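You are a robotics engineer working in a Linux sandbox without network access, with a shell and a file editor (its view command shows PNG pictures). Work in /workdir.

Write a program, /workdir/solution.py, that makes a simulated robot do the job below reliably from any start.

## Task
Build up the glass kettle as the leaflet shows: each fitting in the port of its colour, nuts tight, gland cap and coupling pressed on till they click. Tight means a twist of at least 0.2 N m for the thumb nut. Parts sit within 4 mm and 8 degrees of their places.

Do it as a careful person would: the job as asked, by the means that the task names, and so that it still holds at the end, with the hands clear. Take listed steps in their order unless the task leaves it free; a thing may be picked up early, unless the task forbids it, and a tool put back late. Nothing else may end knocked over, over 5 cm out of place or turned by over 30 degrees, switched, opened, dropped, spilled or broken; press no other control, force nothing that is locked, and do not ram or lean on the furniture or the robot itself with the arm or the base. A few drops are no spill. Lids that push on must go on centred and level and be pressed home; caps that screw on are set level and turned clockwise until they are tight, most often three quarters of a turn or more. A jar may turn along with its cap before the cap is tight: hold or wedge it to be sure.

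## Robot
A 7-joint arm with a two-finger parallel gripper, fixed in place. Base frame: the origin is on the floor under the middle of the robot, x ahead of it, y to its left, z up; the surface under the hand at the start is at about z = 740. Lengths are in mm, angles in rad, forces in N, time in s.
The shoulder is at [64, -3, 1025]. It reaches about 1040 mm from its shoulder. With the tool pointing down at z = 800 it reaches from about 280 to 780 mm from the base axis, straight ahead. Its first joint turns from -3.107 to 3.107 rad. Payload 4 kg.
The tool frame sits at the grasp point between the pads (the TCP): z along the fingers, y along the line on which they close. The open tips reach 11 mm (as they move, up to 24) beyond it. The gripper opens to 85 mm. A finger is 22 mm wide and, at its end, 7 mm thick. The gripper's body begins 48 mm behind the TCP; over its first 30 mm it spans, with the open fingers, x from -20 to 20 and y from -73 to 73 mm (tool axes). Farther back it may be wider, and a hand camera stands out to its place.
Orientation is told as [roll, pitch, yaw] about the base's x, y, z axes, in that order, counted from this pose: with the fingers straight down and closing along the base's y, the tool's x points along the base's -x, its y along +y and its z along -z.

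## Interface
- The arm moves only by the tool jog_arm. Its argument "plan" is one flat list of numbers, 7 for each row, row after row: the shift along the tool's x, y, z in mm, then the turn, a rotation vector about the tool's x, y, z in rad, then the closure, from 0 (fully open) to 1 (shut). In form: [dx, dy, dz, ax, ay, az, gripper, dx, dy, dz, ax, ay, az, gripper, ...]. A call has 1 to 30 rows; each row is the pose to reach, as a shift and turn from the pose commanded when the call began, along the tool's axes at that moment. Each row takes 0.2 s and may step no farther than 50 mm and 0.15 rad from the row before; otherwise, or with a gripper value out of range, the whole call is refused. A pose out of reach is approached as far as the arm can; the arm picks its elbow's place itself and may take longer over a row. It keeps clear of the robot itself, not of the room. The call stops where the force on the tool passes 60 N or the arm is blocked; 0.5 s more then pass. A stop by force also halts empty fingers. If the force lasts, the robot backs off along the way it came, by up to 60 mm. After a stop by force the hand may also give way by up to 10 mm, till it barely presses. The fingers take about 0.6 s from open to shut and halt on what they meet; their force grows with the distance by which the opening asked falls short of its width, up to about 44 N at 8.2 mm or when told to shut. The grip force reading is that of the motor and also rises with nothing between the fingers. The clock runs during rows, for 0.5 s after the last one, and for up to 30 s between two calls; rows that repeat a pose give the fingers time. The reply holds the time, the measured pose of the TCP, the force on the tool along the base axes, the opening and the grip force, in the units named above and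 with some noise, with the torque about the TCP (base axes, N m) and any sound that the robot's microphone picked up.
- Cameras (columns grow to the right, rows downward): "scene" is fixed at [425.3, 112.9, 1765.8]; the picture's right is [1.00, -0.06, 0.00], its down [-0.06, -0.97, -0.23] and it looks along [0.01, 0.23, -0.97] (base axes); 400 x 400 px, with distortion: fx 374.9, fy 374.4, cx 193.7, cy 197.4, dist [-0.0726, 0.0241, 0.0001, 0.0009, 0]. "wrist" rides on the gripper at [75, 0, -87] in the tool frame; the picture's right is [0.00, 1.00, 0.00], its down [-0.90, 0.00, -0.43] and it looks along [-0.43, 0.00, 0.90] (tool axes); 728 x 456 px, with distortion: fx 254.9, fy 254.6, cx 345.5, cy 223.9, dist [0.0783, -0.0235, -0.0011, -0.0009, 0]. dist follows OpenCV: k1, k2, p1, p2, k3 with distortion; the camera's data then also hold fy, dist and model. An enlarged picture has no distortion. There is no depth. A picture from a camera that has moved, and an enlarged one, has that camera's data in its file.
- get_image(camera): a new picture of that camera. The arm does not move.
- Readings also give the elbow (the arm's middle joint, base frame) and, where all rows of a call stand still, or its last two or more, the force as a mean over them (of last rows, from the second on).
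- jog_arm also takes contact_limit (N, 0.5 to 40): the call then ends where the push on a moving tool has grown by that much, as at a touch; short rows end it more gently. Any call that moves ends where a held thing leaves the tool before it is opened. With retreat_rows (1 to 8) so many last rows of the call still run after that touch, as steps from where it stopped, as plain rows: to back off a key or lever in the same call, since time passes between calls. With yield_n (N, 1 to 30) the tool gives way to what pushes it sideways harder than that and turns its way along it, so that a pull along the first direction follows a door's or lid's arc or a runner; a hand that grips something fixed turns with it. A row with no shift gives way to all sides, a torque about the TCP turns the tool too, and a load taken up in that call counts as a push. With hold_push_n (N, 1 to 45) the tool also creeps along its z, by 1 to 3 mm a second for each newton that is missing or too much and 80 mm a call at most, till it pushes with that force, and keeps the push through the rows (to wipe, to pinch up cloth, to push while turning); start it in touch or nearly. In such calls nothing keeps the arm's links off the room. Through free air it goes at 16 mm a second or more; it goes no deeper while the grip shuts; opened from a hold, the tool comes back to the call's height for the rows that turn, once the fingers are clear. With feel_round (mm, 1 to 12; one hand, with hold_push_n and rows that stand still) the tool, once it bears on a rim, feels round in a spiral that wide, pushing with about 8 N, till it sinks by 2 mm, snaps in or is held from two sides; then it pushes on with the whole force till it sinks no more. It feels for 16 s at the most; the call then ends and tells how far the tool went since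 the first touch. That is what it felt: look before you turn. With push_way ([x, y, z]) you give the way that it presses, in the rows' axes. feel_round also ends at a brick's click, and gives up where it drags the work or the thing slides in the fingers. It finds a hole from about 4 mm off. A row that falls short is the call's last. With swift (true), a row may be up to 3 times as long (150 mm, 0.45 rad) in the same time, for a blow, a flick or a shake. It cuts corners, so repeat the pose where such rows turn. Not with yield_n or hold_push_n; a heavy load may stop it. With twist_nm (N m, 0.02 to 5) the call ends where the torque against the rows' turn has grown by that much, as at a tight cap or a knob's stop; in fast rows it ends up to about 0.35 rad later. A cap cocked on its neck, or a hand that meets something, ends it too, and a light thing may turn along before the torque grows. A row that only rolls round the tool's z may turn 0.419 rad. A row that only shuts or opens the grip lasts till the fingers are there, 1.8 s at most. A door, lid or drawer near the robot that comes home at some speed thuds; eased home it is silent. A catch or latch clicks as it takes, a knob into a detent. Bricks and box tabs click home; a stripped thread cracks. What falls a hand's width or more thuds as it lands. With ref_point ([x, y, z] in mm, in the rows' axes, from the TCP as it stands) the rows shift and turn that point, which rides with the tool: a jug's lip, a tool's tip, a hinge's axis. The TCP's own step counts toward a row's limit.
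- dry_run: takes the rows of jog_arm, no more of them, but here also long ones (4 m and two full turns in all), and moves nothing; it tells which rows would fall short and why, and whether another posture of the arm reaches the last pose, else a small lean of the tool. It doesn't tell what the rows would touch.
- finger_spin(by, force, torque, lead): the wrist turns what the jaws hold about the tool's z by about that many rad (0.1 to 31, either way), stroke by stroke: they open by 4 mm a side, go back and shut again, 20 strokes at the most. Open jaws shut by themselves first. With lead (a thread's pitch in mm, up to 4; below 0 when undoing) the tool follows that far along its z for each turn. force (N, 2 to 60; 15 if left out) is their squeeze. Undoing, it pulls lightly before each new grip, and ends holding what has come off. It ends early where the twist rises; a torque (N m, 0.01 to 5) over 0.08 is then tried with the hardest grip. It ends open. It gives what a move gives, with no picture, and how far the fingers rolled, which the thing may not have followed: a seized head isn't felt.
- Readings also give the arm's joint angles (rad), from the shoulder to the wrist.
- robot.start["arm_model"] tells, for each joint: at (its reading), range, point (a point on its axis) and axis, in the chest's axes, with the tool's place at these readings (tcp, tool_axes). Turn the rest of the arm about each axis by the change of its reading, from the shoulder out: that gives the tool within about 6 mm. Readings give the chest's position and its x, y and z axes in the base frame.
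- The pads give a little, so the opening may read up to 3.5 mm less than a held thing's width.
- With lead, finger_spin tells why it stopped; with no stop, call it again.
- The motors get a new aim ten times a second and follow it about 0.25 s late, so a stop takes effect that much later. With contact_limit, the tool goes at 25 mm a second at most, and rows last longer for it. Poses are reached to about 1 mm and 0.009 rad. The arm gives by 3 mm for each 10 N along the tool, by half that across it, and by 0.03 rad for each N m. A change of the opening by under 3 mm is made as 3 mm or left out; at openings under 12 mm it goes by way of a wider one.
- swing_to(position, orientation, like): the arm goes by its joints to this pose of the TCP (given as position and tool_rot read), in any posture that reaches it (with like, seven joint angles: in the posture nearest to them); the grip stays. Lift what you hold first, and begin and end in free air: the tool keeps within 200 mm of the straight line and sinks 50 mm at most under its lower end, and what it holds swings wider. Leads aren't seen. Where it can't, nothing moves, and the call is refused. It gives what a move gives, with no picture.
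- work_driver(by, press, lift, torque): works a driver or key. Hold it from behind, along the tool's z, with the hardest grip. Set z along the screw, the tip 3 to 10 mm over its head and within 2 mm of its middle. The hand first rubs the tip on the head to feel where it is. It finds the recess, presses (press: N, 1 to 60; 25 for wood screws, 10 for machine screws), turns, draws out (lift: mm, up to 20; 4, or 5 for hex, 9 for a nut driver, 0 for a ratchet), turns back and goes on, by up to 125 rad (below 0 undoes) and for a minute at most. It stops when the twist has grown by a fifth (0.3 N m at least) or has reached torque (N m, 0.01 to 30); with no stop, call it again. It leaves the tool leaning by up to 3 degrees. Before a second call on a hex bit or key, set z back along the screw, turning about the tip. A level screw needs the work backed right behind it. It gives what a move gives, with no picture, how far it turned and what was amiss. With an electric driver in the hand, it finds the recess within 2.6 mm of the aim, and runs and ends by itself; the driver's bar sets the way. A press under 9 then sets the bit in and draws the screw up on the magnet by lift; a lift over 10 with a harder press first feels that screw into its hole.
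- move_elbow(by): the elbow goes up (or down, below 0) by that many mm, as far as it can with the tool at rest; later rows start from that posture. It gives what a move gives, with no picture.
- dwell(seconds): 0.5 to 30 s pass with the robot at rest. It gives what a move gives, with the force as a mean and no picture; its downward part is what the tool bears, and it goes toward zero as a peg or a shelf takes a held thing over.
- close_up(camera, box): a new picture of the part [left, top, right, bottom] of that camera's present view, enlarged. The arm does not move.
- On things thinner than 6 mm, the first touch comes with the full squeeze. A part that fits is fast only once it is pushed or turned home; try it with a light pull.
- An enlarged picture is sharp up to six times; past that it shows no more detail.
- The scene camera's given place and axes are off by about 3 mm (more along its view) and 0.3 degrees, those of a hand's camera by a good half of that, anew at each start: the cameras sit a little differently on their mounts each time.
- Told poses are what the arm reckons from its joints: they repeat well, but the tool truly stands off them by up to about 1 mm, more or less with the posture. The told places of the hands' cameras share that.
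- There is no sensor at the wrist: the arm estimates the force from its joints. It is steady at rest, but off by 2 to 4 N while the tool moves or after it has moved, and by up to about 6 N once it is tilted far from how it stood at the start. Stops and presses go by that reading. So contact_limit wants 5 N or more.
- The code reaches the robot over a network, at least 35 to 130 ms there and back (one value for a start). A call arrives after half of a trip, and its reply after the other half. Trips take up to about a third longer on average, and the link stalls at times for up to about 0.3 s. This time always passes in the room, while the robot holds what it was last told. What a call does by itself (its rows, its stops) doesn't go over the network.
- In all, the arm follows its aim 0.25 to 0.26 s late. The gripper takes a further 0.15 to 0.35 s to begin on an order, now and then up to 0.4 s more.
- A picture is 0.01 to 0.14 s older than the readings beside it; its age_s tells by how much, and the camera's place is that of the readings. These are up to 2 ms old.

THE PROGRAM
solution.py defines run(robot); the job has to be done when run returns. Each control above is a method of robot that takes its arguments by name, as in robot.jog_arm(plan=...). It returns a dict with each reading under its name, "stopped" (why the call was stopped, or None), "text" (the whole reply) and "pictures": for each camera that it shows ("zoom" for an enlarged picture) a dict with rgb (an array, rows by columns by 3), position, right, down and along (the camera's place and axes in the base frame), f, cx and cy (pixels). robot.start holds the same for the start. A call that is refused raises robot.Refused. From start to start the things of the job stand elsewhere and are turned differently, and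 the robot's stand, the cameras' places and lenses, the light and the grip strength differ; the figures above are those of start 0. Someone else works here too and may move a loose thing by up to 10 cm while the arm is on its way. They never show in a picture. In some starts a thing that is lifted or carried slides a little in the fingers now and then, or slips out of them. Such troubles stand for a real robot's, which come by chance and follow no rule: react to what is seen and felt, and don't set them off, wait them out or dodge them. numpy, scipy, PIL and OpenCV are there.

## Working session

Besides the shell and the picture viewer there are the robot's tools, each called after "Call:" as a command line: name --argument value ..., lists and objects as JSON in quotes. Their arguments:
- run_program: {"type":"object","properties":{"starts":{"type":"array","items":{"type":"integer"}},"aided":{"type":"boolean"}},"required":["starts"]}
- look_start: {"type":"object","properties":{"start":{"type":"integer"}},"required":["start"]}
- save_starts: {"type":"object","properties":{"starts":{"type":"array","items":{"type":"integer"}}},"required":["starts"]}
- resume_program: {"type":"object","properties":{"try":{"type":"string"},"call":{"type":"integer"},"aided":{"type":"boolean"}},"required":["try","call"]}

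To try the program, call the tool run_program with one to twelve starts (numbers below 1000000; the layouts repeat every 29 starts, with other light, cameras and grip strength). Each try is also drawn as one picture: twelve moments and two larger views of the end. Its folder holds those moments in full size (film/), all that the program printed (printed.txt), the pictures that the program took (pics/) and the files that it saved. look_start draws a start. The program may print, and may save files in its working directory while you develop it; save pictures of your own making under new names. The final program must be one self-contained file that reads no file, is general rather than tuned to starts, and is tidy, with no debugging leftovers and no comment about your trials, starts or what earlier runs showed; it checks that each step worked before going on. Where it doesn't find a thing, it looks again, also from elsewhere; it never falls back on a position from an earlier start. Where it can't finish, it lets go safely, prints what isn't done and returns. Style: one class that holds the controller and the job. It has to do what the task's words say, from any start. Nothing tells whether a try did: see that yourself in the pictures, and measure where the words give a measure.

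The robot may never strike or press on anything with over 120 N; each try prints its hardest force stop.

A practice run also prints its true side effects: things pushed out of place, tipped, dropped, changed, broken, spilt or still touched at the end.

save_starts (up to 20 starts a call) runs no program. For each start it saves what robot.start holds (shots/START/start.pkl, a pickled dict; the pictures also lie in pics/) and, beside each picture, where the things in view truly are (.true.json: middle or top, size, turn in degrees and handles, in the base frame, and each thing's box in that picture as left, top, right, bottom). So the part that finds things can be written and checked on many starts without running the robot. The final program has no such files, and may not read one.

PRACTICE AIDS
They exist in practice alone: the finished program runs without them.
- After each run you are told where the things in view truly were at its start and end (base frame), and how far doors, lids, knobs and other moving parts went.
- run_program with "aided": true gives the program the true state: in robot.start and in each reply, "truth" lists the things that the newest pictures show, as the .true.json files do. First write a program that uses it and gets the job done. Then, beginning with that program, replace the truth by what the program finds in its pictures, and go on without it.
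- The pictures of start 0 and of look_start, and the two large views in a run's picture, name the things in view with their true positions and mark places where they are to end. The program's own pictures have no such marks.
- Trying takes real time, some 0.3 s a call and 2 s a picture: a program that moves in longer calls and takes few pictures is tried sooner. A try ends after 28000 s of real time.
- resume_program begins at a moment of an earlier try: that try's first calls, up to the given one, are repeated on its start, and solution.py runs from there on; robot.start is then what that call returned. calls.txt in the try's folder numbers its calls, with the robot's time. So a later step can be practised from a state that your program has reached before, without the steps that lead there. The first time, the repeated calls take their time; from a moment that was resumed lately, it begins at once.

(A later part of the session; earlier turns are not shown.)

```bash
cd /workdir && cat dev/h_job.py
```

```text
    # ------------------------------------------------------------ planning a grip

    def seat_of(self, name):
        """The pose in which a part is fitted."""
        host, place = JOB[name][:2]
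        return placed(self.fitted[host], place), self.fitted["kettle"][1]

    def hindrance(self, tool, width, points):
        """The drawback of coming down to a pose with the open hand, for want of room, and the opening to have.

        The points are those of other parts. The scenery is known less well, and counts as shrunk by the leeway
        except where the hand has touched it: there it counts as grown.
        """
        shut = hand_boxes(width)
        if height_of(tool, shut) < 1.5 or height_of(tool, shut[8:]) < 8:
            return np.inf, OPEN
        whole = [(cloud - tool[0]) @ tool[1] for cloud in (np.vstack([points, self.touched]), self.scenery)]
        near = [cloud[np.abs(cloud - [0, 0, -10]).max(1) < 125] for cloud in whole]

        def gap(boxes, clouds, height=0.0):
            boxes = boxes + height * tool[1][2]
            return min(gap_between(boxes, clouds[0]), gap_between(boxes, clouds[1]) + self.leeway)

        shut_gap = gap(shut[:8], near)
        body = gap(shut[8:], whole) if shut_gap > 1 else 0.0
        if body <= 4 - self.leeway / 6:
            return np.inf, OPEN
        for opening, drawback in ((width + 22, 0.0), (width + 14, 0.1), (width + 8, 0.4)):
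            boxes = hand_boxes(opening)
            open_gap = gap(boxes[:8], near)
            if open_gap > (0.5 if drawback > 0.1 else 2.5) and all(gap(boxes, whole, up) > 0.5 for up in (20, 45)):
                return drawback + 0.3 / min(open_gap, shut_gap) + 3 / body + 0.1 * self.leeway * (open_gap < 8), opening
        return np.inf, OPEN

    def plan(self, name, goals, way=0, drop=0, ignoring=None):
        """The best grip that takes a loose part to one of the goals from so far above it, or None.

        The hand may let go of the part up to drop above the goal.
        """
        shape, pose, points = shape_of(name), self.loose[name], self.surfaces(name, ignoring)
        angles = azimuth(pose[1][2]) + np.arange(72) * np.pi / 36
        rolls = [(roll, rolled(pose, roll)) for roll in angles]
        choices = []
        for grip in grips_of(shape):
            if compose(goals[0], grip["tool"])[1][2, 2] < 0.05 and not (way and grip["unfit"]):
                boxes, tools = hand_boxes(grip["width"]), [(roll, compose(at, grip["tool"])) for roll, at in rolls]
                choices += [(grip, roll, tool) for roll, tool in tools
                            if tool[1][2, 2] < -0.3 and height_of(tool, boxes) > 1.5]
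        if not choices:
            return None
        costs = self.awkwardness([tool for _, _, tool in choices], 60)
        costs += [grip["drawback"] + abs(tool[1][2, 1]) + 0.3 * (1 + tool[1][2, 2]) for grip, _, tool in choices]
        for position, axes in self.tried:
            costs += [np.linalg.norm(tool[0] - position) < 10 and np.abs(tool[1] - axes).max() < 0.3
                      for _, _, tool in choices]
        best, endings = {"cost": np.inf}, {}
        berth = 6 * UP * (name == "stirrer" and way > 0)  # the ring lies loose under the hand
        for k in np.argsort(costs):
            grip, roll, tool = choices[k]
            if costs[k] + 0.25 >= best["cost"]:
                break
            key = (id(grip), roll * (name == "plate"))
            if key in endings and costs[k] + endings[key][0] >= best["cost"]:
                continue
            hindrance, opening = self.hindrance(tool, grip["width"], points)
            if costs[k] + hindrance >= best["cost"]:
                continue
            if key not in endings:
                endings[key] = self.ending(grip, [rolled(goal, key[1]) for goal in goals], way, drop, points + berth)
            cost = costs[k] + hindrance + endings[key][0]
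            if cost < best["cost"]:
                best = {"cost": cost, "on": compose(rolled((np.zeros(3), np.eye(3)), roll), grip["tool"]),
                        "width": grip["width"], "opening": opening, **endings[key][1]}
        return best if "on" in best else None

    def awkwardness(self, tools, height):
        """How awkward each tool pose and the one so far above it are for the arm."""
        return self.postures(tools + [above(tool, height) for tool in tools])[1].reshape(2, -1).mean(0)

    def ending(self, grip, goals, way, drop, points):
        """The drawback and the details of the best way to bring a part in this grip to one of the goals."""
        tools = [compose(goal, grip["tool"]) for goal in goals]
        costs = self.awkwardness(tools, way + 70) + self.random.uniform(0, 0.2 * self.setbacks, len(tools))
        best = (np.inf, {})
        for short in np.arange(0, drop + 1, 4):
            for k in np.argsort(costs):
                if costs[k] + 0.04 * short + 0.1 >= best[0]:
                    break
                hindrance, opening = self.hindrance(above(tools[k], short), grip["width"], points)
                if costs[k] + 0.04 * short + hindrance < best[0]:
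                    best = (costs[k] + 0.04 * short + hindrance,
                            {"goal": goals[k], "end": tools[k], "short": short, "release": opening})
        return best

    def plan_fitting(self, name, ignoring=None):
        way, safe, rest = JOB[name][2:]
        seat = above(self.seat_of(name), rest * (name not in SNAPPING))
        seats = [rolled(seat, angle) for angle in np.arange(1 if name == "plate" else 24) * np.pi / 12]
        return self.plan(name, seats, way, min(safe - 3, 12) * (name in SLIM), ignoring)

    def plan_laying(self, name):
        """A plan that sets a loose part on a free spot within easy reach, as nearly upright as can be."""
        shape, points = shape_of(name), np.vstack([self.obstacles(name), self.loose[name][0]])
        spots = self.bare_spots[np.linalg.norm(self.bare_spots - self.fitted["kettle"][0], axis=1) < 400]
        room = cKDTree(points[:, :2]).query(spots[:, :2])[0]
        remote = np.maximum(np.abs(np.linalg.norm((spots - self.base)[:, :2], axis=1) - 520) - 90, 0)
        spots = spots[np.argsort(0.4 * remote - np.minimum(room, 110))[:60:4]]
        any_way, crosswise, aslant = np.arange(12) * np.pi / 6, (-1.5, -1.1, 1.1, 1.5), (-2.0, -0.6, 0.6, 2.0)
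        stances = [(1, any_way), (0, crosswise), (0, aslant), (-1, any_way)]
        for stance, swerves in stances[1:3] if shape in SLIM else stances if shape in SQUAT + PLUGS else stances[:1]:
            goals = [resting_pose(shape, spot, azimuth(self.base - spot) + swerve, stance)
                     for spot in spots for swerve in swerves]
            goals = [goal for goal in goals if gap_between(box_of(shape), placed(inverse(goal), points)) > 12
                     and (shape in SLIM or stance > 0 or self.can_tip(name, goal, np.radians(45 - 90 * stance)))]
            plan = goals and self.plan(name, goals, drop=4 * (shape in SQUAT))
            if plan:
                return plan

    def can_tip(self, name, pose, lean):
        """Whether a small part at this pose leaves room for a grip at this lean, which gives it a quarter turn."""
        grips = [grip for grip in grips_of(shape_of(name)) if np.isclose(grip["lean"], lean)]
        tools, points = [compose(pose, grip["tool"]) for grip in grips], self.surfaces(name)
        return any(np.isfinite(cost) and self.hindrance(tool, grip["width"], points)[0] < 1.2
                   for grip, tool, cost in zip(grips, tools, self.awkwardness(tools, 60)))

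    def lying_on(self, name):
        """The loose parts that lie on this one or stand within it."""
        own = placed(self.loose[name], surface_of(shape_of(name)))
        if name == "ring":
            own = np.vstack([own, (own + self.loose[name][0]) / 2, self.loose[name][0]])
        tree, others = cKDTree(own[:, :2]), []
        for other, pose in self.loose.items():
            points = placed(pose, surface_of(shape_of(other)))
            distance, nearest = tree.query(points[:, :2])
            close = distance < 3
            if other != name and close.sum() > 3 and np.mean(points[close, 2] - own[nearest[close], 2]) > 3:
                others.append(other)
        return others

    def hemmed_in_by(self, name):
        """The loose parts beside the kettle that no grip would reach any more once this one is fitted."""
        pose, self.loose[name] = self.loose[name], self.seat_of(name)
        others = [other for other, at in self.loose.items() if other != name
                  and np.linalg.norm((middle_of(shape_of(other), at) - self.fitted["kettle"][0])[:2]) < 160
                  and not self.plan_laying(other)]
        self.loose[name] = pose
        return others

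    # ------------------------------------------------------------ taking and laying down

    def take(self, name, plan):
        """Measures a loose part closely and picks it up; returns False if it turns out to need another grip."""
        shape, expected = shape_of(name), compose(self.loose[name], plan["on"])
        self.opening = plan["opening"]
        outline = placed(self.loose[name], surface_of(shape))
        height = next((up for up in (65, 85, 105) if self.room_at(above(expected, up), self.scenery) > 0), 125)
        self.measure_loose(name, self.views_round(above(expected, height), outline, 20, shape in SLIM))
        pose = self.loose[name]
        tool = compose(pose, plan["on"])
        tool = above(tool, max(1.6 - height_of(tool, hand_boxes(plan["width"])), 0))
        hindrance, opening = self.hindrance(tool, plan["width"], self.surfaces(name))
        if not np.isfinite(hindrance):
            if np.linalg.norm(tool[0] - expected[0]) > 2.5 or np.linalg.norm(turn_of(tool[1] @ expected[1].T)) > 0.06:
                return False
            opening = plan["opening"]
        self.opening = opening
        self.tried.append(tool)
        self.clicked = False
        self.move(above(tool, height if self.leeway or height > 65 else 40))
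        self.lower(above(tool, 8), tool)
        if self.tool[0][2] > tool[0][2] + 3:
            near = self.scenery[gaps_between(hand_boxes(opening), placed(inverse(self.tool), self.scenery)) < 7]
            self.touched = np.vstack([self.touched, *(near + 3 * heading(k * np.pi / 4) for k in range(8))])
            self.miss(name)
            raise LookupError(f"the fingers can't get round the {name}")
        self.set_opening(plan["width"] - 9)
        if not -4 < self.width - plan["width"] < 2.5:
            self.miss(name)
            raise LookupError(f"the fingers missed the {name}")
        origin, axes = compose(inverse(self.tool), self.loose.pop(name))
        origin[1] = inverse(plan["on"])[0][1]
        axes = frame(axes[:, 2] * ([0, 1, 0] if abs(axes[1, 2]) > 0.7 else [1, 0, 1]), axes[:, 0])
        self.held = {"name": name, "pose": (origin, axes), "width": self.width, "from": pose, "opening": opening}
        if shape == "stirrer" and in_kettle(self.fitted["kettle"], pose):  # its blades have to pass the ring
            self.held["from"] = self.seat_of(name)
            self.follow([above(self.tool, 8), self.tool_for(above(self.seat_of(name), 35), self.tool)], step=10)
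        self.rise(40, step=10)
        return True

    def lower(self, *tools):
        """Takes the hand down through these poses until it bears on something, giving way to pushes from the side."""
        aside = np.zeros(3)
        for position, axes in tools:
            while self.tool[0][2] > position[2] + 1:
                before, force = self.tool[0][2], self.force
                step = 5 if before > position[2] + 14 else 2.5
                if not self.move((position + aside, axes), step=step, contact_limit=7.0)["stopped"]:
                    break
                push, gained = (self.force - force) * [1, 1, 0], before - self.tool[0][2]
                if np.linalg.norm(push) > 5:
                    aside += GIVE * push
                    self.move((self.tool[0] + GIVE * push, self.tool[1]))
                if gained < 2:
                    return

    def push_down(self, force, **options):
        """Pushes straight down with a force, from where the hand is."""
        rows = np.zeros((1 if options else 5, 6))
        return self.jog(rows, hold_push_n=force, push_way=(-self.tool[1][2]).tolist(), **options)

    def snap(self):
        """Pushes down harder and harder until something has clicked."""
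        for force in (15.0, 25.0, 35.0, 45.0):
            if not self.clicked:
                self.push_down(force)
        if not self.clicked:
            self.jog([(*(-2.4 * self.tool[1][2]), 0, 0, 0)] * 3, contact_limit=20.0)

    def tool_for(self, goal, near, keyed=False):
        """The tool's pose that puts the held part at a goal; unless that is keyed, turned about like the one near."""
        axes = goal[1] if keyed else frame(goal[1][:, 2], (near[1] @ self.held["pose"][1])[:, 0])
        return compose((goal[0], axes), inverse(self.held["pose"]))

    def let_go(self, opening):
        """Opens the fingers and draws them back."""
        self.held = None
        self.set_opening(opening)
        self.move((placed(self.tool, -35 * UP), self.tool[1]), step=10)

    def lay_down(self, goal, near, opening):
        """Lays the held part down at a pose on the bench."""
        tool = self.tool_for(goal, near)
        tool = above(tool, max(3.0 - height_of(tool, hand_boxes(self.width)), 0))
        self.travel(above(tool, 45 + 50 * in_kettle(self.fitted["kettle"], goal)))
        self.lower(above(tool, 8), above(tool, -2))
        self.loose[self.held["name"]] = (goal[0], self.tool[1] @ self.held["pose"][1])
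        self.let_go(opening)

    def lay_aside(self, name):
        """Moves a loose part to a free spot, unless that was done often enough; returns whether there was a way to."""
        plan = self.moved.count(name) < 4 and self.plan_laying(name)
        if plan and self.take(name, plan):
            self.lay_down(plan["goal"], plan["end"], plan["release"])
            self.moved.append(name)
        return bool(plan)

    def make_way_for(self, name):
        """Helps a part that no grip takes to its seat: moves it or a neighbour, or trusts the scenery less."""
        middle = middle_of(shape_of(name), self.loose[name])
        neighbours = [other for other, pose in self.loose.items()
                      if other != name and np.linalg.norm(middle_of(shape_of(other), pose) - middle) < 130]
        if 3 * self.moved.count(name) <= self.leeway and self.lay_aside(name):
            return
        if any(self.plan_fitting(name, ignoring=other) and self.lay_aside(other) for other in neighbours):
            return
        self.leeway += 3
        if self.leeway > 18:
            self.leeway, self.touched = 0.0, self.touched[:0]
            for doubted in [name] + neighbours:
                self.miss(doubted)
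            raise LookupError(f"there is no way to take the {name}")

    # ------------------------------------------------------------ fitting

    def measure_seat(self, name, views):
        """The seat of a part as the views show it, or None."""
        shape, (host, place), seat = shape_of(name), JOB[name][:2], self.seat_of(name)
        if shape == "nut":
            stud, support = self.measure("stud", seat, views, 2.0, 0.05, within="kettle")
            seat, support = stud, support * (np.linalg.norm(stud[0] - seat[0]) < 2.5)
        elif shape == "coupling":
            seat, support = self.measure_shaft(views, 2.5)
        else:
            pose, support = self.measure(host, self.fitted[host], views, 3.0, 0.1, roll=0.01)
            seat = (placed(pose, place), pose[1] if shape == "plate" else seat[1])
            if support > 0.25 and host in ("kettle", "plate"):
                self.shift_kettle(host, pose)
        if shape == "gland" and support > 0.25:
            self.measure_shaft(views, 4.0)
        return standing(seat) if support > 0.25 else None

    def line_up(self, name, plan):
        """Measures the held part and its seat and brings the one over the other; returns the seat."""
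        (host, _, way), keyed = JOB[name][:3], name == "plate"
        border, steep = 100 if host == "kettle" and name not in NUTS else 60, plan["end"][1][2, 2] < -0.65
        seat, views = self.seat_of(name), []
        if steep and self.step_aside(above(self.tool_for(seat, plan["end"], keyed), way + 28), seat[0][None]):
            views.append(self.picture(seat[0] + way * UP, border))
            self.measure_held()
            self.travel(above(self.tool_for(seat, plan["end"], keyed), way + 28))
            seat = self.measure_seat(name, views + [self.picture(seat[0] + way * UP, border)])
            if seat:
                return seat
        seat = self.measure_seat(name, self.look_down_on(self.seat_of(name)[0] + way * UP, border, True))
        if not seat:
            self.follow_kettle()
            seat = self.measure_seat(name, self.look_down_on(self.seat_of(name)[0] + way * UP, border, True))
        if not seat:
            raise LookupError(f"the {host} isn't where it was")
        if not steep:
            self.measure_held()
        self.travel(above(self.tool_for(seat, plan["end"], keyed), way + 28))
        self.measure_held()
        return seat

    def insert(self, name, plan):
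        """Lowers the held part into its seat, feeling for the way in if it catches; returns whether it is in."""
        way, safe, rest = JOB[name][2:]
        seat = self.line_up(name, plan)
        shaft_top = placed(self.fitted["stirrer"], 180 * UP) if name in ("plate", "gland") else seat[0]
        tool, end = self.tool_for(seat, plan["end"], name == "plate"), rest + plan["short"]
        entry = (tool[0] + (shaft_top - seat[0]) * [1, 1, 0], tool[1])
        path = [above(entry, way + 3), above(entry, way - 6), above(tool, max(way - 16, end)), above(tool, end + 6),
                above(tool, end if plan["short"] else end - 5)]
        self.move(above(entry, way + 12))
        self.clicked = False
        for hop in (0.0, 4.0, -8.0):
            if hop and name == "stirrer":  # feeling round would lever it out of the fingers
                aside = (self.tool[0] + hop * unit(np.cross(self.tool[1][:, 1], UP)), self.tool[1])
                self.follow([above(self.tool, 4), above(aside, 4)])
            elif hop:
                self.push_down(16.0, feel_round=4.0)
            if hop:
                path = [(position + (self.tool[0] - position) * [1, 1, 0], axes) for position, axes in path]
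            if self.tool[0][2] > tool[0][2] + end + 3:
                self.lower(*path)
            if self.tool[0][2] < tool[0][2] + safe:
                for force in (16.0, 28.0)[:1 + (name in PLUGS)]:
                    if self.tool[0][2] > tool[0][2] + end + 2 and name not in NUTS:
                        self.push_down(force)
                return True
        self.rise(way + 20 - self.tool[0][2] + tool[0][2], step=8)
        return False

    def press(self, name, force):
        """Presses a fitted part home with the finger tips."""
        top = placed(self.fitted[name], length_of(name) * UP)
        self.opening = 13.0 if name in ("gland", "cap", "funnel", "condenser") else 0.0
        points, yaw = self.obstacles(name, "stirrer"), azimuth(top - self.base) + np.pi
        place = top + finger_reach(self.opening) * UP
        tools = [(place, tool_down(yaw + angle)) for angle in np.linspace(-1.6, 1.6, 13)]
        costs = self.awkwardness(tools, 50) + [3 / max(self.room_at(above(tool, -5), points), 0.1) for tool in tools]
        tool = tools[np.argmin(costs + 0.05 * np.abs(np.arange(13) - 6))]
        self.travel(above(tool, 40))
        self.lower(above(tool, 26), above(tool, 5), above(tool, -8))
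        if name in SNAPPING:
            self.snap()
        else:
            self.push_down(force)
        self.rise(55, step=10)

    def check(self, name, highest=12.0):
        """Measures a part that should stand in its seat or up to so far over it; returns how far it does, or None."""
        shape, seat = shape_of(name), self.seat_of(name)
        outline = np.vstack([placed(pose, surface_of(shape)) for pose in (seat, above(seat, highest - 8))])
        views = self.look_down_on(outline[outline[:, 2] > self.fitted["kettle"][0][2] + 95], 20)
        if shape == "stirrer":
            self.fitted[name] = seat
            top, support = self.measure_shaft(views, 11.0, 0.5)
            return top[0][2] - seat[0][2] - SHAFT_FOOT if support > 0.35 else None
        tilt = 0.03 if shape in ("ring", "plate", "funnel", "condenser") else 0.0005
        pose, support = max((self.measure(name, above(seat, height), views, 2.0, 2.5, tilt, 0.02)
                             for height in np.arange(0, highest + 1, 4)), key=lambda result: result[1])
        askew = tilt_of(pose) > (0.025 if shape in ("ring", "plate") else 0.06)
        if support < 0.35 or askew or np.linalg.norm((pose[0] - seat[0])[:2]) > 3.5:
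            return None
        proud = pose[0][2] - seat[0][2]
        self.fitted[name] = pose if shape == "nut" or proud > 2.2 else above(pose, -proud)
        if shape == "plate":
            self.fitted["stirrer"] = self.seat_of("stirrer")
            self.measure_shaft(views, 5.0)
        return proud

    def settle(self, name, proud):
        """Presses a part that stands proud of its seat home; raises LookupError if it doesn't sit after that."""
        safe, rest = JOB[name][3:]
        pushes = ((22.0, 1.0 if name in PLUGS else 2.2), (42.0, 2.2))
        for force, slack in () if name in ("ring", "stirrer", "plate") + NUTS else pushes:
            if proud is not None and proud < safe + 3 and (proud > slack or name in SNAPPING and not self.clicked):
                self.press(name, force)
                proud = self.check(name)
        if proud is None or not -3 < proud < 3 + rest * (name in NUTS):
            raise LookupError(f"the {name} doesn't sit in its place")

    def fell_into_seat(self, name):
        """Whether a part that was lost over its seat has come to sit in it."""
        if not any(other == name and np.linalg.norm((point - self.seat_of(name)[0])[:2]) < 70
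                   for other, point in self.missed[-1:]):
            return False
        proud = self.check(name, min(JOB[name][2], 32))
        if proud is None:
            self.fitted.pop(name, None)
            return False
        self.settle(name, proud)
        return True

    def fit_part(self, name):
        """Makes one attempt to get a part into its seat, or clears the way for one; returns whether the part sits."""
        if name not in self.loose:
            if self.fell_into_seat(name):
                return True
            self.look_for(name)
        if any(self.lay_aside(other) for other in self.lying_on(name)):
            return False
        if name == "plate":  # it will hide the ring
            if in_kettle(self.fitted["kettle"], self.loose[name]) and self.lay_aside(name):
                return False
            self.refit("ring")
        plan = self.plan_fitting(name)
        if not plan:
            self.make_way_for(name)
            return False
        if any(self.lay_aside(other) for other in self.hemmed_in_by(name)) or not self.take(name, plan):
            return False
        if not (self.insert(name, plan) or self.insert(name, plan)):
            raise LookupError(f"the {name} doesn't go in")
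        if name in SNAPPING:
            self.snap()
        self.fitted[name] = compose(self.tool, self.held["pose"])
        self.let_go(plan["release"])
        proud = self.check(name)
        if proud is None:
            self.follow_kettle()
            proud = self.check(name)
        self.settle(name, proud)
        return True

    def screw(self, name, most, twist):
        """Turns a nut clockwise by at most an angle; returns whether it resisted a fresh stroke with a twist (N m)."""
        foot, lowest = self.fitted[name][0], self.seat_of(name)[0][2]
        self.opening = 36.0
        tool = (foot + 29.5 * UP, tool_down(azimuth(foot - self.base) + np.pi))
        self.travel(above(tool, 30))
        self.lower(tool)
        tight = False
        while most > 0.3 and not tight:
            self.roll(self.joints[6] - 2.0)
            self.move((foot + 29.5 * UP, frame(-UP, self.tool[1][:, 0])))
            self.set_opening(15)
            if abs(self.width - 25.5) > 3:
                raise LookupError(f"the {name} isn't on its stud")
            angle, before = min(max(most, 2.0), 4.0), self.tool[1]
            lead = min(THREAD_PITCH / (2 * np.pi), max(foot[2] - lowest, 0) / angle)
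            if self.roll(angle, lead * angle, twist_nm=twist)["stopped"]:
                angle = wrap(turn_of(before.T @ self.tool[1])[2] - 2) + 2
                tight = angle < 1.5
            foot, most = foot - lead * angle * UP, most - angle
            self.set_opening(36)
        self.fitted[name] = (foot, self.fitted[name][1])
        self.rise(35, step=15)
        return tight

    def screw_nuts(self):
        """Runs all nuts down onto the plate, then tightens them in turn, twice round."""
        for name in NUTS:
            left = self.fitted[name][0][2] - self.seat_of(name)[0][2]
            self.screw(name, (left - 0.6) / THREAD_PITCH * 2 * np.pi, 0.5)
        for most in (16.0, 4.0):
            for name in NUTS:
                if not (self.screw(name, most, 0.3) or self.screw(name, 12.0, 0.22)):
                    raise LookupError(f"the {name} doesn't come tight")
        for name in NUTS:
            proud = self.check(name)
            if proud is None or proud > 2.5:
                raise LookupError(f"the {name} isn't down on the plate")

    # ------------------------------------------------------------ the job

    def recover(self):
        """After a setback: puts back what the hand holds, and draws it clear."""
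        if self.held:
            place = self.held["from"]
            self.lay_down(place, compose(place, inverse(self.held["pose"])), self.held["opening"])
        else:
            self.set_opening(max(self.width + 8, 40))
            self.rise(40, contact_limit=15.0)
        if self.strayed:
            self.strayed = False
            self.follow_kettle()

    def complete(self, name):
        """Fits a part, trying again after setbacks."""
        self.setbacks, self.leeway, self.moved, self.tried, self.touched = 0, 0.0, [], [], self.touched[:0]
        troubled = False
        for _ in range(40):
            if self.setbacks > 7:
                break
            try:
                if troubled:
                    self.recover()
                troubled = False
                if self.fit_part(name):
                    return
            except LookupError as setback:
                print(f"Trying again: {setback}.")
                self.setbacks, troubled = self.setbacks + 1, True
                if name in self.fitted:
                    self.loose[name] = self.fitted.pop(name)
        raise RuntimeError(f"the {name} can't be fitted")

    def refit(self, name):
        """Fits a part again if it has left its seat."""
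        if self.check(name) is None:
            self.loose[name] = self.fitted.pop(name)
            self.complete(name)

    def tighten_nuts(self):
        """Screws the nuts tight, trying again after setbacks."""
        for _ in range(3):
            try:
                return self.screw_nuts()
            except LookupError as setback:
                print(f"Trying again: {setback}.")
                self.strayed = True
                self.recover()
                for name in NUTS:
                    self.refit(name)
        raise RuntimeError("the nuts can't be tightened")

    def build(self):
        try:
            self.find_kettle()
            self.survey()
            if any(name in SLIM for name in self.unseen()):
                self.setbacks += 1
                self.survey()
            for name in JOB:
                self.complete(name)
                if name == NUTS[-1]:
                    self.tighten_nuts()
            print("The kettle is built up.")
        except (RuntimeError, LookupError, self.robot.Refused) as trouble:
            print(f"Stopped: {trouble}. Not fitted: {', '.join(name for name in JOB if name not in self.fitted)}.")
            with contextlib.suppress(LookupError, self.robot.Refused):
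                self.recover()
        self.rise(60, contact_limit=15.0)
```

```bash
cd /workdir && python3 build.py dev/x5.py && (OMP_NUM_THREADS=1 timeout 570 python3 -u dev/mock.py 189 > /tmp/m1.txt 2>&1 & OMP_NUM_THREADS=1 timeout 570 python3 -u dev/mock.py 213 > /tmp/m2.txt 2>&1; wait); tail -n 8 /tmp/m1.txt | cut -c1-200; tail -n 8 /tmp/m2.txt | cut -c1-200; cat dev/x5.py
```

```text
The kettle is built up.
   limit [0.53 0.87 0.   0.21 0.   2.06 0.  ] rise nozzle
   unreachable [ 575.963  302.776 1166.03 ] [0.53 0.87 0.   0.21 0.   2.06 0.  ] rise nozzle
189 calls 381 time 582 least room -8.4 ('stirrer', array([434., 465., 851.])) cpu 65
The kettle is built up.
213 calls 383 time 581 least room 0.6 ('funnel', array([ 514., -119., 1035.])) cpu 56

def run(robot):
    k = begin(robot)
    if _STATE is not None:
        k.find_kettle = k.survey = lambda: k.__dict__.pop("survey" if "find_kettle" not in k.__dict__ else "find_kettle")
        done, complete, tighten = set(k.fitted), k.complete, k.tighten_nuts
        KettleBuilder.complete = lambda s, name: None if name in done else complete(name)
        if "gland" in done or k.fitted.get("nut 3", (UP * 1e4,))[0][2] < k.seat_of("nut 3")[0][2] + 2: KettleBuilder.tighten_nuts = lambda s: None
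    try:
        k.build()
    except _Stop:
        log("!! DEV LIMIT")
    except Exception:
        import traceback; log(traceback.format_exc())
    import resource; log("END clock", k.robot.clock, "cpu", time.process_time(), "mem", resource.getrusage(resource.RUSAGE_SELF).ru_maxrss // 1000)
```

```bash
cd /workdir && cat dev/mock.py | cut -c1-220; cat /tmp/m1.txt | cut -c1-200 | head -20
```

```text
# logic smoke test: fake kinematic robot + perfect vision, from a survey state.  usage: mock.py START [...]
exec(open('/workdir/dev/t23.py').read().split("if __name__")[0])
import traceback,warnings; warnings.simplefilter('ignore')
def where(): return '>'.join(f.name for f in traceback.extract_stack()[2:-2] if f.name not in ('tr','t','follow','jog','move','complete'))
class Fake:
    class Refused(Exception): pass
    def __init__(s,k): s.k=k; s.tool=k.tool; s.q=k.joints; s.w=85.; s.t=0; s.n=0; s.least=99; s.worst=None
    def reply(s,stopped=None,**kw):
        s.n+=1
        return dict({'position':s.tool[0],'tool_rot':Rotation.from_matrix(s.tool[1]@TOOL_DOWN).as_euler('xyz'),'joint angles':s.q,'width':s.w,'contact_force':[0,0,0],'ft_torque':[0,0,0],'stopped':stopped},**kw)
    def jog_arm(s,plan,**o):
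        rows=np.reshape(plan,(-1,7)); assert 1<=len(rows)<=30; ref=s.tool; last=np.zeros(6); s.t+=.2*len(rows)+.6
        for r in rows:
            assert np.linalg.norm(r[:3]-last[:3])<=50.01 and np.linalg.norm(turn_of(turn(r[3:6])@turn(last[3:]).T))<=(.42 if abs(r[3:5]).max()<1e-9 else .151),(r,last); last=r[:6]
            t=compose(ref,(r[:3],turn(r[3:6]))); q,m=s.k.solve(t[0][None],t[1][None],s.q[None])
            if m[0]<-.5: print('   unreachable',t[0],s.q.round(2),where(),list(s.k.fitted)[-1]); return s.reply('fell short')
            if ((q[0]<s.k.limits[:,0])|(q[0]>s.k.limits[:,1])).any(): print('   limit',q[0].round(2),where(),list(s.k.fitted)[-1])
            s.tool,s.q=t,q[0]
            if s.k.travelling:
                room=s.k.room_at(t,s.k.surfaces())
                if room<s.least: s.least,s.worst=room,(s.k.held and s.k.held['name'],t[0].round())
        s.w=85*(1-rows[-1,6])
        if s.k.gripping: s.w=max(s.w,s.k.gripping)
        if s.k.held: s.w=s.k.held['width']
        return s.reply('twist' if 'twist_nm' in o and o['twist_nm']<.4 and False else None,heard='snap' if 'hold_push_n' in o else None)
    def swing_to(s,position,orientation,like):
        s.tool=(np.array(position),Rotation.from_euler('xyz',orientation).as_matrix()@TOOL_DOWN); s.q=np.array(like); s.t+=3; return s.reply()
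def mock(k):
    k.robot=Fake(k); k.gripping=0; k.travelling=False
    k.picture=lambda *a,**kw: dict(k.camera_at(k.tool))
    k.measure=lambda name,pose,*a,**kw:(pose,.8)
    k.judge=lambda name,pose,views:(1.,pose)
    k.measure_held=lambda:None
    k.find_kettle=k.survey=lambda:None
    take,travel=k.take,k.travel
    def t(name,plan):
        k.gripping=plan['width']; r=take(name,plan); k.gripping=0; return r
    def tr(tool):
        k.travelling=True; r=travel(tool); k.travelling=False; return r
    k.take,k.travel=t,tr
    hem=k.hemmed_in_by
    def h(name):
        t0=time.process_time(); r=hem(name)
        if r: print('   hemmed by',name,r,'cpu %.0f'%(time.process_time()-t0))
        return r
    k.hemmed_in_by=h
    la=k.lay_aside
    def l(name):
        r=la(name); print('   lay aside',name,r); return r
    k.lay_aside=l
    k.tighten_nuts=lambda:k.fitted.update({n:k.seat_of(n) for n in NUTS})
    return k
if __name__=='__main__':
  KettleBuilder(type('R',(),{'start':load('/workdir/shots/0/start.pkl')})).obstacles()
  for s in sys.argv[1:]:
    k=mock(state(f'*_start{s}/state_*survey.pkl')); t0=time.process_time(); k.build()
    print(s,'calls',k.robot.n,'time %.0f'%k.robot.t,'least room %.1f'%k.robot.least,k.robot.worst,'cpu %.0f'%(time.process_time()-t0),flush=True)
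The kettle is built up.
   limit [0.53 0.87 0.   0.21 0.   2.06 0.  ] rise nozzle
   unreachable [ 575.963  302.776 1166.03 ] [0.53 0.87 0.   0.21 0.   2.06 0.  ] rise nozzle
189 calls 381 time 582 least room -8.4 ('stirrer', array([434., 465., 851.])) cpu 65
```

Call:
run_program --starts '[205,207,208,210,211,212,214,215]'

```text
start 205: the program ran to its end; ended at 1653 s after 984 calls; force stops 0; side effects: none; picture: runs/043_start205/film.png
truly, at the start (base frame, mm): paddle stirrer middle [670.0, 13.0, 762.0], turned -153.0 degrees; seal ring middle [320.0, -231.0, 746.0], turned -91.0 degrees; head plate middle [338.0, 59.0, 762.0], turned 94.0 degrees; stirrer gland middle [462.0, 181.0, 817.0], turned -90.0 degrees; thermometer pocket middle [369.0, -85.0, 749.0], turned -110.0 degrees; stem thermometer middle [461.0, 281.0, 785.0], turned -102.0 degrees; dropping funnel middle [532.0, -231.0, 756.0], turned 150.0 degrees; funnel stopper middle [320.0, -331.0, 779.0], turned -90.0 degrees; coil condenser middle [647.0, -184.0, 803.0], turned -106.0 degrees; vacuum nozzle middle [440.0, -331.0, 788.0], turned -90.0 degrees; gland cap middle [570.0, 175.0, 747.0], turned -100.0 degrees; stirrer coupling middle [458.0, -215.0, 751.0], turned -20.0 degrees; thumb nut middle [475.0, 62.0, 748.0], turned -121.0 degrees; thumb nut middle [634.0, -213.0, 748.0], turned -104.0 degrees; thumb nut middle [680.0, -10.0, 748.0], turned -138.0 degrees; glass kettle middle [503.0, -75.0, 810.0], turned -90.0 degrees
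truly, at the end (base frame, mm): head plate middle [513.0, -73.0, 874.0], turned -89.0 degrees; stirrer gland middle [502.0, -73.0, 897.0], turned 56.0 degrees; thermometer pocket middle [465.0, -73.0, 852.0], turned 140.0 degrees; stem thermometer middle [465.0, -73.0, 867.0], turned 133.0 degrees; dropping funnel middle [521.0, -105.0, 908.0], turned -158.0 degrees; funnel stopper middle [521.0, -105.0, 974.0], turned -149.0 degrees; coil condenser middle [517.0, -41.0, 919.0], turned -79.0 degrees; vacuum nozzle middle [520.0, -40.0, 992.0], turned -102.0 degrees; gland cap middle [502.0, -73.0, 919.0], turned -6.0 degrees; stirrer coupling middle [502.0, -73.0, 943.0], turned 7.0 degrees; thumb nut middle [574.0, -72.0, 871.0], turned 67.0 degrees; thumb nut middle [465.0, -11.0, 871.0], turned 73.0 degrees; thumb nut middle [466.0, -136.0, 871.0], turned -78.0 degrees; glass kettle middle [502.0, -73.0, 810.0], turned -89.0 degrees
The kettle is built up.

start 207: the program ran to its end; ended at 1683 s after 942 calls; force stops 0; side effects: none; picture: runs/043_start207/film.png
truly, at the start (base frame, mm): paddle stirrer middle [647.0, 381.0, 755.0], turned -138.0 degrees; seal ring middle [527.0, 69.0, 746.0], turned -36.0 degrees; head plate middle [328.0, 252.0, 762.0], turned 55.0 degrees; stirrer gland middle [340.0, 455.0, 817.0], turned -45.0 degrees; thermometer pocket middle [421.0, 410.0, 749.0], turned 51.0 degrees; stem thermometer middle [494.0, 493.0, 750.0], turned -12.0 degrees; dropping funnel middle [798.0, 215.0, 757.0], turned 9.0 degrees; funnel stopper middle [602.0, -8.0, 779.0], turned -45.0 degrees; coil condenser middle [671.0, 289.0, 756.0], turned 30.0 degrees; vacuum nozzle middle [687.0, 77.0, 788.0], turned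 -45.0 degrees; gland cap middle [704.0, 281.0, 747.0], turned 137.0 degrees; stirrer coupling middle [395.0, 153.0, 751.0], turned -96.0 degrees; thumb nut middle [461.0, 217.0, 748.0], turned 124.0 degrees; thumb nut middle [647.0, 168.0, 748.0], turned -51.0 degrees; thumb nut middle [758.0, 70.0, 748.0], turned -120.0 degrees; glass kettle middle [550.0, 303.0, 810.0], turned -45.0 degrees
truly, at the end (base frame, mm): head plate middle [556.0, 311.0, 874.0], turned -45.0 degrees; stirrer gland middle [549.0, 303.0, 897.0], turned -45.0 degrees; thermometer pocket middle [522.0, 278.0, 852.0], turned 147.0 degrees; stem thermometer middle [522.0, 278.0, 867.0], turned -109.0 degrees; dropping funnel middle [585.0, 294.0, 908.0], turned 165.0 degrees; funnel stopper middle [585.0, 294.0, 974.0], turned -105.0 degrees; coil condenser middle [540.0, 336.0, 919.0], turned 21.0 degrees; vacuum nozzle middle [539.0, 340.0, 992.0], turned 82.0 degrees; gland cap middle [549.0, 303.0, 919.0], turned -116.0 degrees; stirrer coupling middle [549.0, 303.0, 943.0], turned -138.0 degrees; thumb nut middle [568.0, 233.0, 871.0], turned -54.0 degrees; thumb nut middle [480.0, 322.0, 871.0], turned 7.0 degrees; thumb nut middle [600.0, 354.0, 871.0], turned 66.0 degrees; glass kettle middle [549.0, 303.0, 810.0], turned -45.0 degrees; leaflet middle [739.0, 540.0, 873.0], turned -45.0 degrees
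Trying again: the condenser isn't where it was.
Trying again: the cap isn't where it was.
The kettle is built up.

start 208: the program ran to its end; ended at 1487 s after 871 calls; force stops 0; side effects: none; picture: runs/043_start208/film.png
truly, at the start (base frame, mm): paddle stirrer middle [516.0, 472.0, 755.0], turned -136.0 degrees; seal ring middle [499.0, 226.0, 746.0], turned 123.0 degrees; head plate middle [210.0, 359.0, 762.0], turned 135.0 degrees; stirrer gland middle [199.0, 525.0, 817.0], turned -45.0 degrees; thermometer pocket middle [378.0, 569.0, 749.0], turned 56.0 degrees; stem thermometer middle [346.0, 684.0, 750.0], turned -40.0 degrees; dropping funnel middle [314.0, 232.0, 757.0], turned -29.0 degrees; funnel stopper middle [460.0, 63.0, 779.0], turned -45.0 degrees; coil condenser middle [345.0, 90.0, 803.0], turned 139.0 degrees; vacuum nozzle middle [545.0, 148.0, 788.0], turned -45.0 degrees; gland cap middle [282.0, 522.0, 747.0], turned -83.0 degrees; stirrer coupling middle [407.0, 153.0, 751.0], turned 74.0 degrees; thumb nut middle [243.0, 478.0, 748.0], turned 138.0 degrees; thumb nut middle [622.0, 265.0, 748.0], turned -175.0 degrees; thumb nut middle [606.0, 323.0, 748.0], turned -72.0 degrees; glass kettle middle [409.0, 373.0, 810.0], turned -45.0 degrees
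truly, at the end (base frame, mm): seal ring middle [408.0, 373.0, 846.0], turned -163.0 degrees; head plate middle [416.0, 381.0, 874.0], turned -46.0 degrees; stirrer gland middle [409.0, 373.0, 897.0], turned -23.0 degrees; thermometer pocket middle [382.0, 347.0, 852.0], turned 105.0 degrees; stem thermometer middle [382.0, 347.0, 867.0], turned 145.0 degrees; dropping funnel middle [445.0, 363.0, 908.0], turned -150.0 degrees; funnel stopper middle [445.0, 363.0, 974.0], turned 48.0 degrees; coil condenser middle [401.0, 406.0, 919.0], turned 19.0 degrees; vacuum nozzle middle [400.0, 408.0, 992.0], turned 98.0 degrees; gland cap middle [409.0, 373.0, 919.0], turned -32.0 degrees; stirrer coupling middle [408.0, 373.0, 943.0], turned 76.0 degrees; thumb nut middle [459.0, 423.0, 871.0], turned -133.0 degrees; thumb nut middle [339.0, 392.0, 871.0], turned 149.0 degrees; thumb nut middle [426.0, 303.0, 871.0], turned 52.0 degrees; glass kettle middle [408.0, 373.0, 810.0], turned -45.0 degrees; leaflet middle [642.0, 582.0, 873.0], turned -45.0 degrees
The kettle is built up.

start 210: the program ran to its end; ended at 1581 s after 881 calls; force stops 0; side effects: none; picture: runs/043_start210/film.png
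truly, at the start (base frame, mm): paddle stirrer middle [420.0, 423.0, 755.0], turned -111.0 degrees; seal ring middle [490.0, 46.0, 746.0], turned 29.0 degrees; head plate middle [323.0, 189.0, 762.0], turned 141.0 degrees; stirrer gland middle [305.0, 419.0, 817.0], turned -45.0 degrees; thermometer pocket middle [209.0, 223.0, 749.0], turned -125.0 degrees; stem thermometer middle [158.0, 319.0, 750.0], turned -12.0 degrees; dropping funnel middle [718.0, 211.0, 757.0], turned -111.0 degrees; funnel stopper middle [566.0, -43.0, 779.0], turned -45.0 degrees; coil condenser middle [495.0, -34.0, 803.0], turned -111.0 degrees; vacuum nozzle middle [651.0, 42.0, 788.0], turned -45.0 degrees; gland cap middle [349.0, 381.0, 747.0], turned -128.0 degrees; stirrer coupling middle [388.0, 340.0, 751.0], turned 65.0 degrees; thumb nut middle [577.0, 398.0, 748.0], turned -156.0 degrees; thumb nut middle [642.0, -38.0, 748.0], turned -120.0 degrees; thumb nut middle [656.0, 313.0, 748.0], turned -150.0 degrees; yellow plug middle [632.0, -156.0, 747.0], turned -47.0 degrees
truly, at the end (base frame, mm): head plate middle [522.0, 275.0, 874.0], turned -46.0 degrees; stirrer gland middle [514.0, 267.0, 897.0], turned 134.0 degrees; thermometer pocket middle [487.0, 242.0, 852.0], turned 162.0 degrees; stem thermometer middle [486.0, 242.0, 867.0], turned -177.0 degrees; dropping funnel middle [550.0, 258.0, 908.0], turned -180.0 degrees; funnel stopper middle [550.0, 258.0, 974.0], turned -174.0 degrees; coil condenser middle [507.0, 307.0, 919.0], turned 146.0 degrees; vacuum nozzle middle [505.0, 304.0, 992.0], turned -8.0 degrees; gland cap middle [514.0, 267.0, 919.0], turned 117.0 degrees; stirrer coupling middle [514.0, 267.0, 943.0], turned -120.0 degrees; thumb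 nut middle [444.0, 286.0, 871.0], turned 99.0 degrees; thumb nut middle [533.0, 198.0, 871.0], turned -3.0 degrees; thumb nut middle [565.0, 318.0, 871.0], turned -157.0 degrees; glass kettle middle [514.0, 268.0, 810.0], turned -45.0 degrees; leaflet middle [726.0, 498.0, 873.0], turned -43.0 degrees
The kettle is built up.

start 211: the program ran to its end; ended at 1591 s after 889 calls; force stops 0; side effects: none; picture: runs/043_start211/film.png
truly, at the start (base frame, mm): paddle stirrer middle [539.0, -339.0, 755.0], turned 47.0 degrees; seal ring middle [63.0, -408.0, 746.0], turned 50.0 degrees; head plate middle [245.0, -232.0, 762.0], turned 48.0 degrees; stirrer gland middle [419.0, -234.0, 817.0], turned -135.0 degrees; thermometer pocket middle [332.0, -146.0, 790.0], turned -135.0 degrees; stem thermometer middle [301.0, -90.0, 750.0], turned -105.0 degrees; dropping funnel middle [105.0, -675.0, 758.0], turned 106.0 degrees; funnel stopper middle [-43.0, -496.0, 779.0], turned -135.0 degrees; coil condenser middle [371.0, -526.0, 803.0], turned 140.0 degrees; vacuum nozzle middle [42.0, -581.0, 788.0], turned -135.0 degrees; gland cap middle [410.0, -470.0, 747.0], turned -153.0 degrees; stirrer coupling middle [134.0, -318.0, 751.0], turned -47.0 degrees; thumb nut middle [367.0, -330.0, 748.0], turned 161.0 degrees; thumb nut middle [312.0, -589.0, 748.0], turned 93.0 degrees; thumb nut middle [39.0, -698.0, 748.0], turned -76.0 degrees; glass kettle middle [267.0, -444.0, 810.0], turned -135.0 degrees
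truly, at the end (base frame, mm): head plate middle [274.0, -451.0, 874.0], turned -136.0 degrees; stirrer gland middle [267.0, -444.0, 897.0], turned 41.0 degrees; thermometer pocket middle [240.0, -417.0, 852.0], turned 30.0 degrees; stem thermometer middle [239.0, -417.0, 867.0], turned 120.0 degrees; dropping funnel middle [257.0, -480.0, 908.0], turned -45.0 degrees; funnel stopper middle [257.0, -480.0, 974.0], turned -1.0 degrees; coil condenser middle [306.0, -434.0, 919.0], turned 99.0 degrees; vacuum nozzle middle [303.0, -435.0, 992.0], turned 22.0 degrees; gland cap middle [267.0, -444.0, 919.0], turned -101.0 degrees; stirrer coupling middle [266.0, -443.0, 943.0], turned 166.0 degrees; thumb nut middle [285.0, -374.0, 871.0], turned 73.0 degrees; thumb nut middle [317.0, -494.0, 871.0], turned 59.0 degrees; thumb nut middle [197.0, -462.0, 871.0], turned 21.0 degrees; glass kettle middle [266.0, -443.0, 810.0], turned -135.0 degrees
The kettle is built up.

start 212: the program ran to its end; ended at 1649 s after 895 calls; force stops 0; side effects: none; picture: runs/043_start212/film.png
truly, at the start (base frame, mm): paddle stirrer middle [426.0, 549.0, 755.0], turned -141.0 degrees; seal ring middle [483.0, 53.0, 746.0], turned -25.0 degrees; head plate middle [280.0, 229.0, 762.0], turned -152.0 degrees; stirrer gland middle [305.0, 419.0, 817.0], turned -45.0 degrees; thermometer pocket middle [344.0, 543.0, 749.0], turned -136.0 degrees; stem thermometer middle [405.0, 412.0, 750.0], turned 15.0 degrees; dropping funnel middle [676.0, 233.0, 757.0], turned 157.0 degrees; funnel stopper middle [566.0, -43.0, 779.0], turned -45.0 degrees; coil condenser middle [449.0, 61.0, 803.0], turned -59.0 degrees; vacuum nozzle middle [651.0, 42.0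, 788.0], turned -45.0 degrees; gland cap middle [617.0, 383.0, 747.0], turned -176.0 degrees; stirrer coupling middle [577.0, -107.0, 751.0], turned 146.0 degrees; thumb nut middle [606.0, 97.0, 748.0], turned -25.0 degrees; thumb nut middle [792.0, 57.0, 748.0], turned 6.0 degrees; thumb nut middle [502.0, 438.0, 748.0], turned -120.0 degrees; yellow plug middle [632.0, -156.0, 747.0], turned -47.0 degrees
truly, at the end (base frame, mm): head plate middle [521.0, 275.0, 874.0], turned -46.0 degrees; stirrer gland middle [513.0, 268.0, 897.0], turned 129.0 degrees; thermometer pocket middle [486.0, 242.0, 852.0], turned -152.0 degrees; stem thermometer middle [485.0, 242.0, 867.0], turned -143.0 degrees; dropping funnel middle [549.0, 257.0, 908.0], turned 179.0 degrees; funnel stopper middle [549.0, 257.0, 974.0], turned -154.0 degrees; coil condenser middle [507.0, 305.0, 919.0], turned 113.0 degrees; vacuum nozzle middle [503.0, 304.0, 992.0], turned 113.0 degrees; gland cap middle [513.0, 268.0, 919.0], turned 13.0 degrees; stirrer coupling middle [514.0, 267.0, 943.0], turned 101.0 degrees; thumb nut middle [444.0, 287.0, 871.0], turned -1.0 degrees; thumb nut middle [565.0, 317.0, 871.0], turned -74.0 degrees; thumb nut middle [531.0, 197.0, 871.0], turned -113.0 degrees; glass kettle middle [514.0, 267.0, 810.0], turned -46.0 degrees
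The kettle is built up.

start 214: the program ran to its end; ended at 1709 s after 928 calls; force stops 0; side effects: none; picture: runs/043_start214/film.png
truly, at the start (base frame, mm): paddle stirrer middle [290.0, 634.0, 755.0], turned -147.0 degrees; seal ring middle [431.0, 231.0, 746.0], turned -43.0 degrees; head plate middle [281.0, 429.0, 762.0], turned 135.0 degrees; stirrer gland middle [269.0, 596.0, 817.0], turned -45.0 degrees; thermometer pocket middle [132.0, 415.0, 747.0], turned 81.0 degrees; stem thermometer middle [537.0, 575.0, 750.0], turned 102.0 degrees; dropping funnel middle [721.0, 213.0, 757.0], turned -59.0 degrees; funnel stopper middle [531.0, 134.0, 779.0], turned -45.0 degrees; coil condenser middle [548.0, 297.0, 755.0], turned 117.0 degrees; vacuum nozzle middle [616.0, 218.0, 788.0], turned -45.0 degrees; gland cap middle [379.0, 710.0, 747.0], turned 136.0 degrees; stirrer coupling middle [348.0, 291.0, 751.0], turned -31.0 degrees; thumb nut middle [408.0, 338.0, 748.0], turned -41.0 degrees; thumb nut middle [380.0, 517.0, 748.0], turned -99.0 degrees; thumb nut middle [440.0, 602.0, 748.0], turned 160.0 degrees; yellow plug middle [597.0, 21.0, 747.0], turned -47.0 degrees
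truly, at the end (base frame, mm): head plate middle [488.0, 451.0, 874.0], turned -45.0 degrees; stirrer gland middle [480.0, 444.0, 897.0], turned 165.0 degrees; thermometer pocket middle [453.0, 418.0, 852.0], turned 126.0 degrees; stem thermometer middle [453.0, 418.0, 867.0], turned 122.0 degrees; dropping funnel middle [516.0, 435.0, 908.0], turned -150.0 degrees; funnel stopper middle [516.0, 435.0, 974.0], turned -165.0 degrees; coil condenser middle [474.0, 481.0, 919.0], turned 117.0 degrees; vacuum nozzle middle [471.0, 480.0, 992.0], turned 44.0 degrees; gland cap middle [480.0, 444.0, 919.0], turned 134.0 degrees; stirrer coupling middle [480.0, 444.0, 943.0], turned 119.0 degrees; thumb nut middle [498.0, 374.0, 871.0], turned -60.0 degrees; thumb nut middle [530.0, 495.0, 871.0], turned -59.0 degrees; thumb nut middle [410.0, 462.0, 871.0], turned 178.0 degrees; glass kettle middle [479.0, 444.0, 810.0], turned -45.0 degrees; leaflet middle [703.0, 617.0, 873.0], turned -48.0 degrees
Trying again: the plate isn't where it was.
The kettle is built up.

start 215: the program ran to its end; ended at 1585 s after 887 calls; force stops 0; side effects: none; picture: runs/043_start215/film.png
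truly, at the start (base frame, mm): paddle stirrer middle [303.0, 541.0, 758.0], turned -79.0 degrees; seal ring middle [425.0, 108.0, 746.0], turned -46.0 degrees; head plate middle [245.0, 323.0, 762.0], turned 135.0 degrees; stirrer gland middle [234.0, 490.0, 817.0], turned -45.0 degrees; thermometer pocket middle [281.0, 199.0, 749.0], turned 119.0 degrees; stem thermometer middle [369.0, 499.0, 750.0], turned 146.0 degrees; dropping funnel middle [320.0, 249.0, 757.0], turned -91.0 degrees; funnel stopper middle [496.0, 28.0, 779.0], turned -45.0 degrees; coil condenser middle [673.0, 266.0, 803.0], turned 136.0 degrees; vacuum nozzle middle [581.0, 112.0, 788.0], turned -45.0 degrees; gland cap middle [323.0, 546.0, 747.0], turned -32.0 degrees; stirrer coupling middle [124.0, 303.0, 751.0], turned 36.0 degrees; thumb nut middle [506.0, 172.0, 748.0], turned -54.0 degrees; thumb nut middle [533.0, 462.0, 748.0], turned -9.0 degrees; thumb nut middle [490.0, 502.0, 748.0], turned -113.0 degrees; glass kettle middle [444.0, 338.0, 810.0], turned -45.0 degrees
truly, at the end (base frame, mm): head plate middle [450.0, 346.0, 874.0], turned -45.0 degrees; stirrer gland middle [443.0, 339.0, 897.0], turned 74.0 degrees; thermometer pocket middle [416.0, 312.0, 852.0], turned -135.0 degrees; stem thermometer middle [415.0, 312.0, 867.0], turned 167.0 degrees; dropping funnel middle [478.0, 328.0, 908.0], turned 179.0 degrees; funnel stopper middle [478.0, 329.0, 974.0], turned -27.0 degrees; coil condenser middle [435.0, 378.0, 919.0], turned 165.0 degrees; vacuum nozzle middle [434.0, 374.0, 992.0], turned -137.0 degrees; gland cap middle [443.0, 339.0, 919.0], turned -20.0 degrees; stirrer coupling middle [443.0, 339.0, 943.0], turned -173.0 degrees; thumb nut middle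 [461.0, 268.0, 871.0], turned -87.0 degrees; thumb nut middle [494.0, 389.0, 871.0], turned 141.0 degrees; thumb nut middle [374.0, 357.0, 871.0], turned -136.0 degrees; glass kettle middle [443.0, 338.0, 810.0], turned -45.0 degrees; leaflet middle [670.0, 535.0, 873.0], turned -45.0 degrees
The kettle is built up.
```

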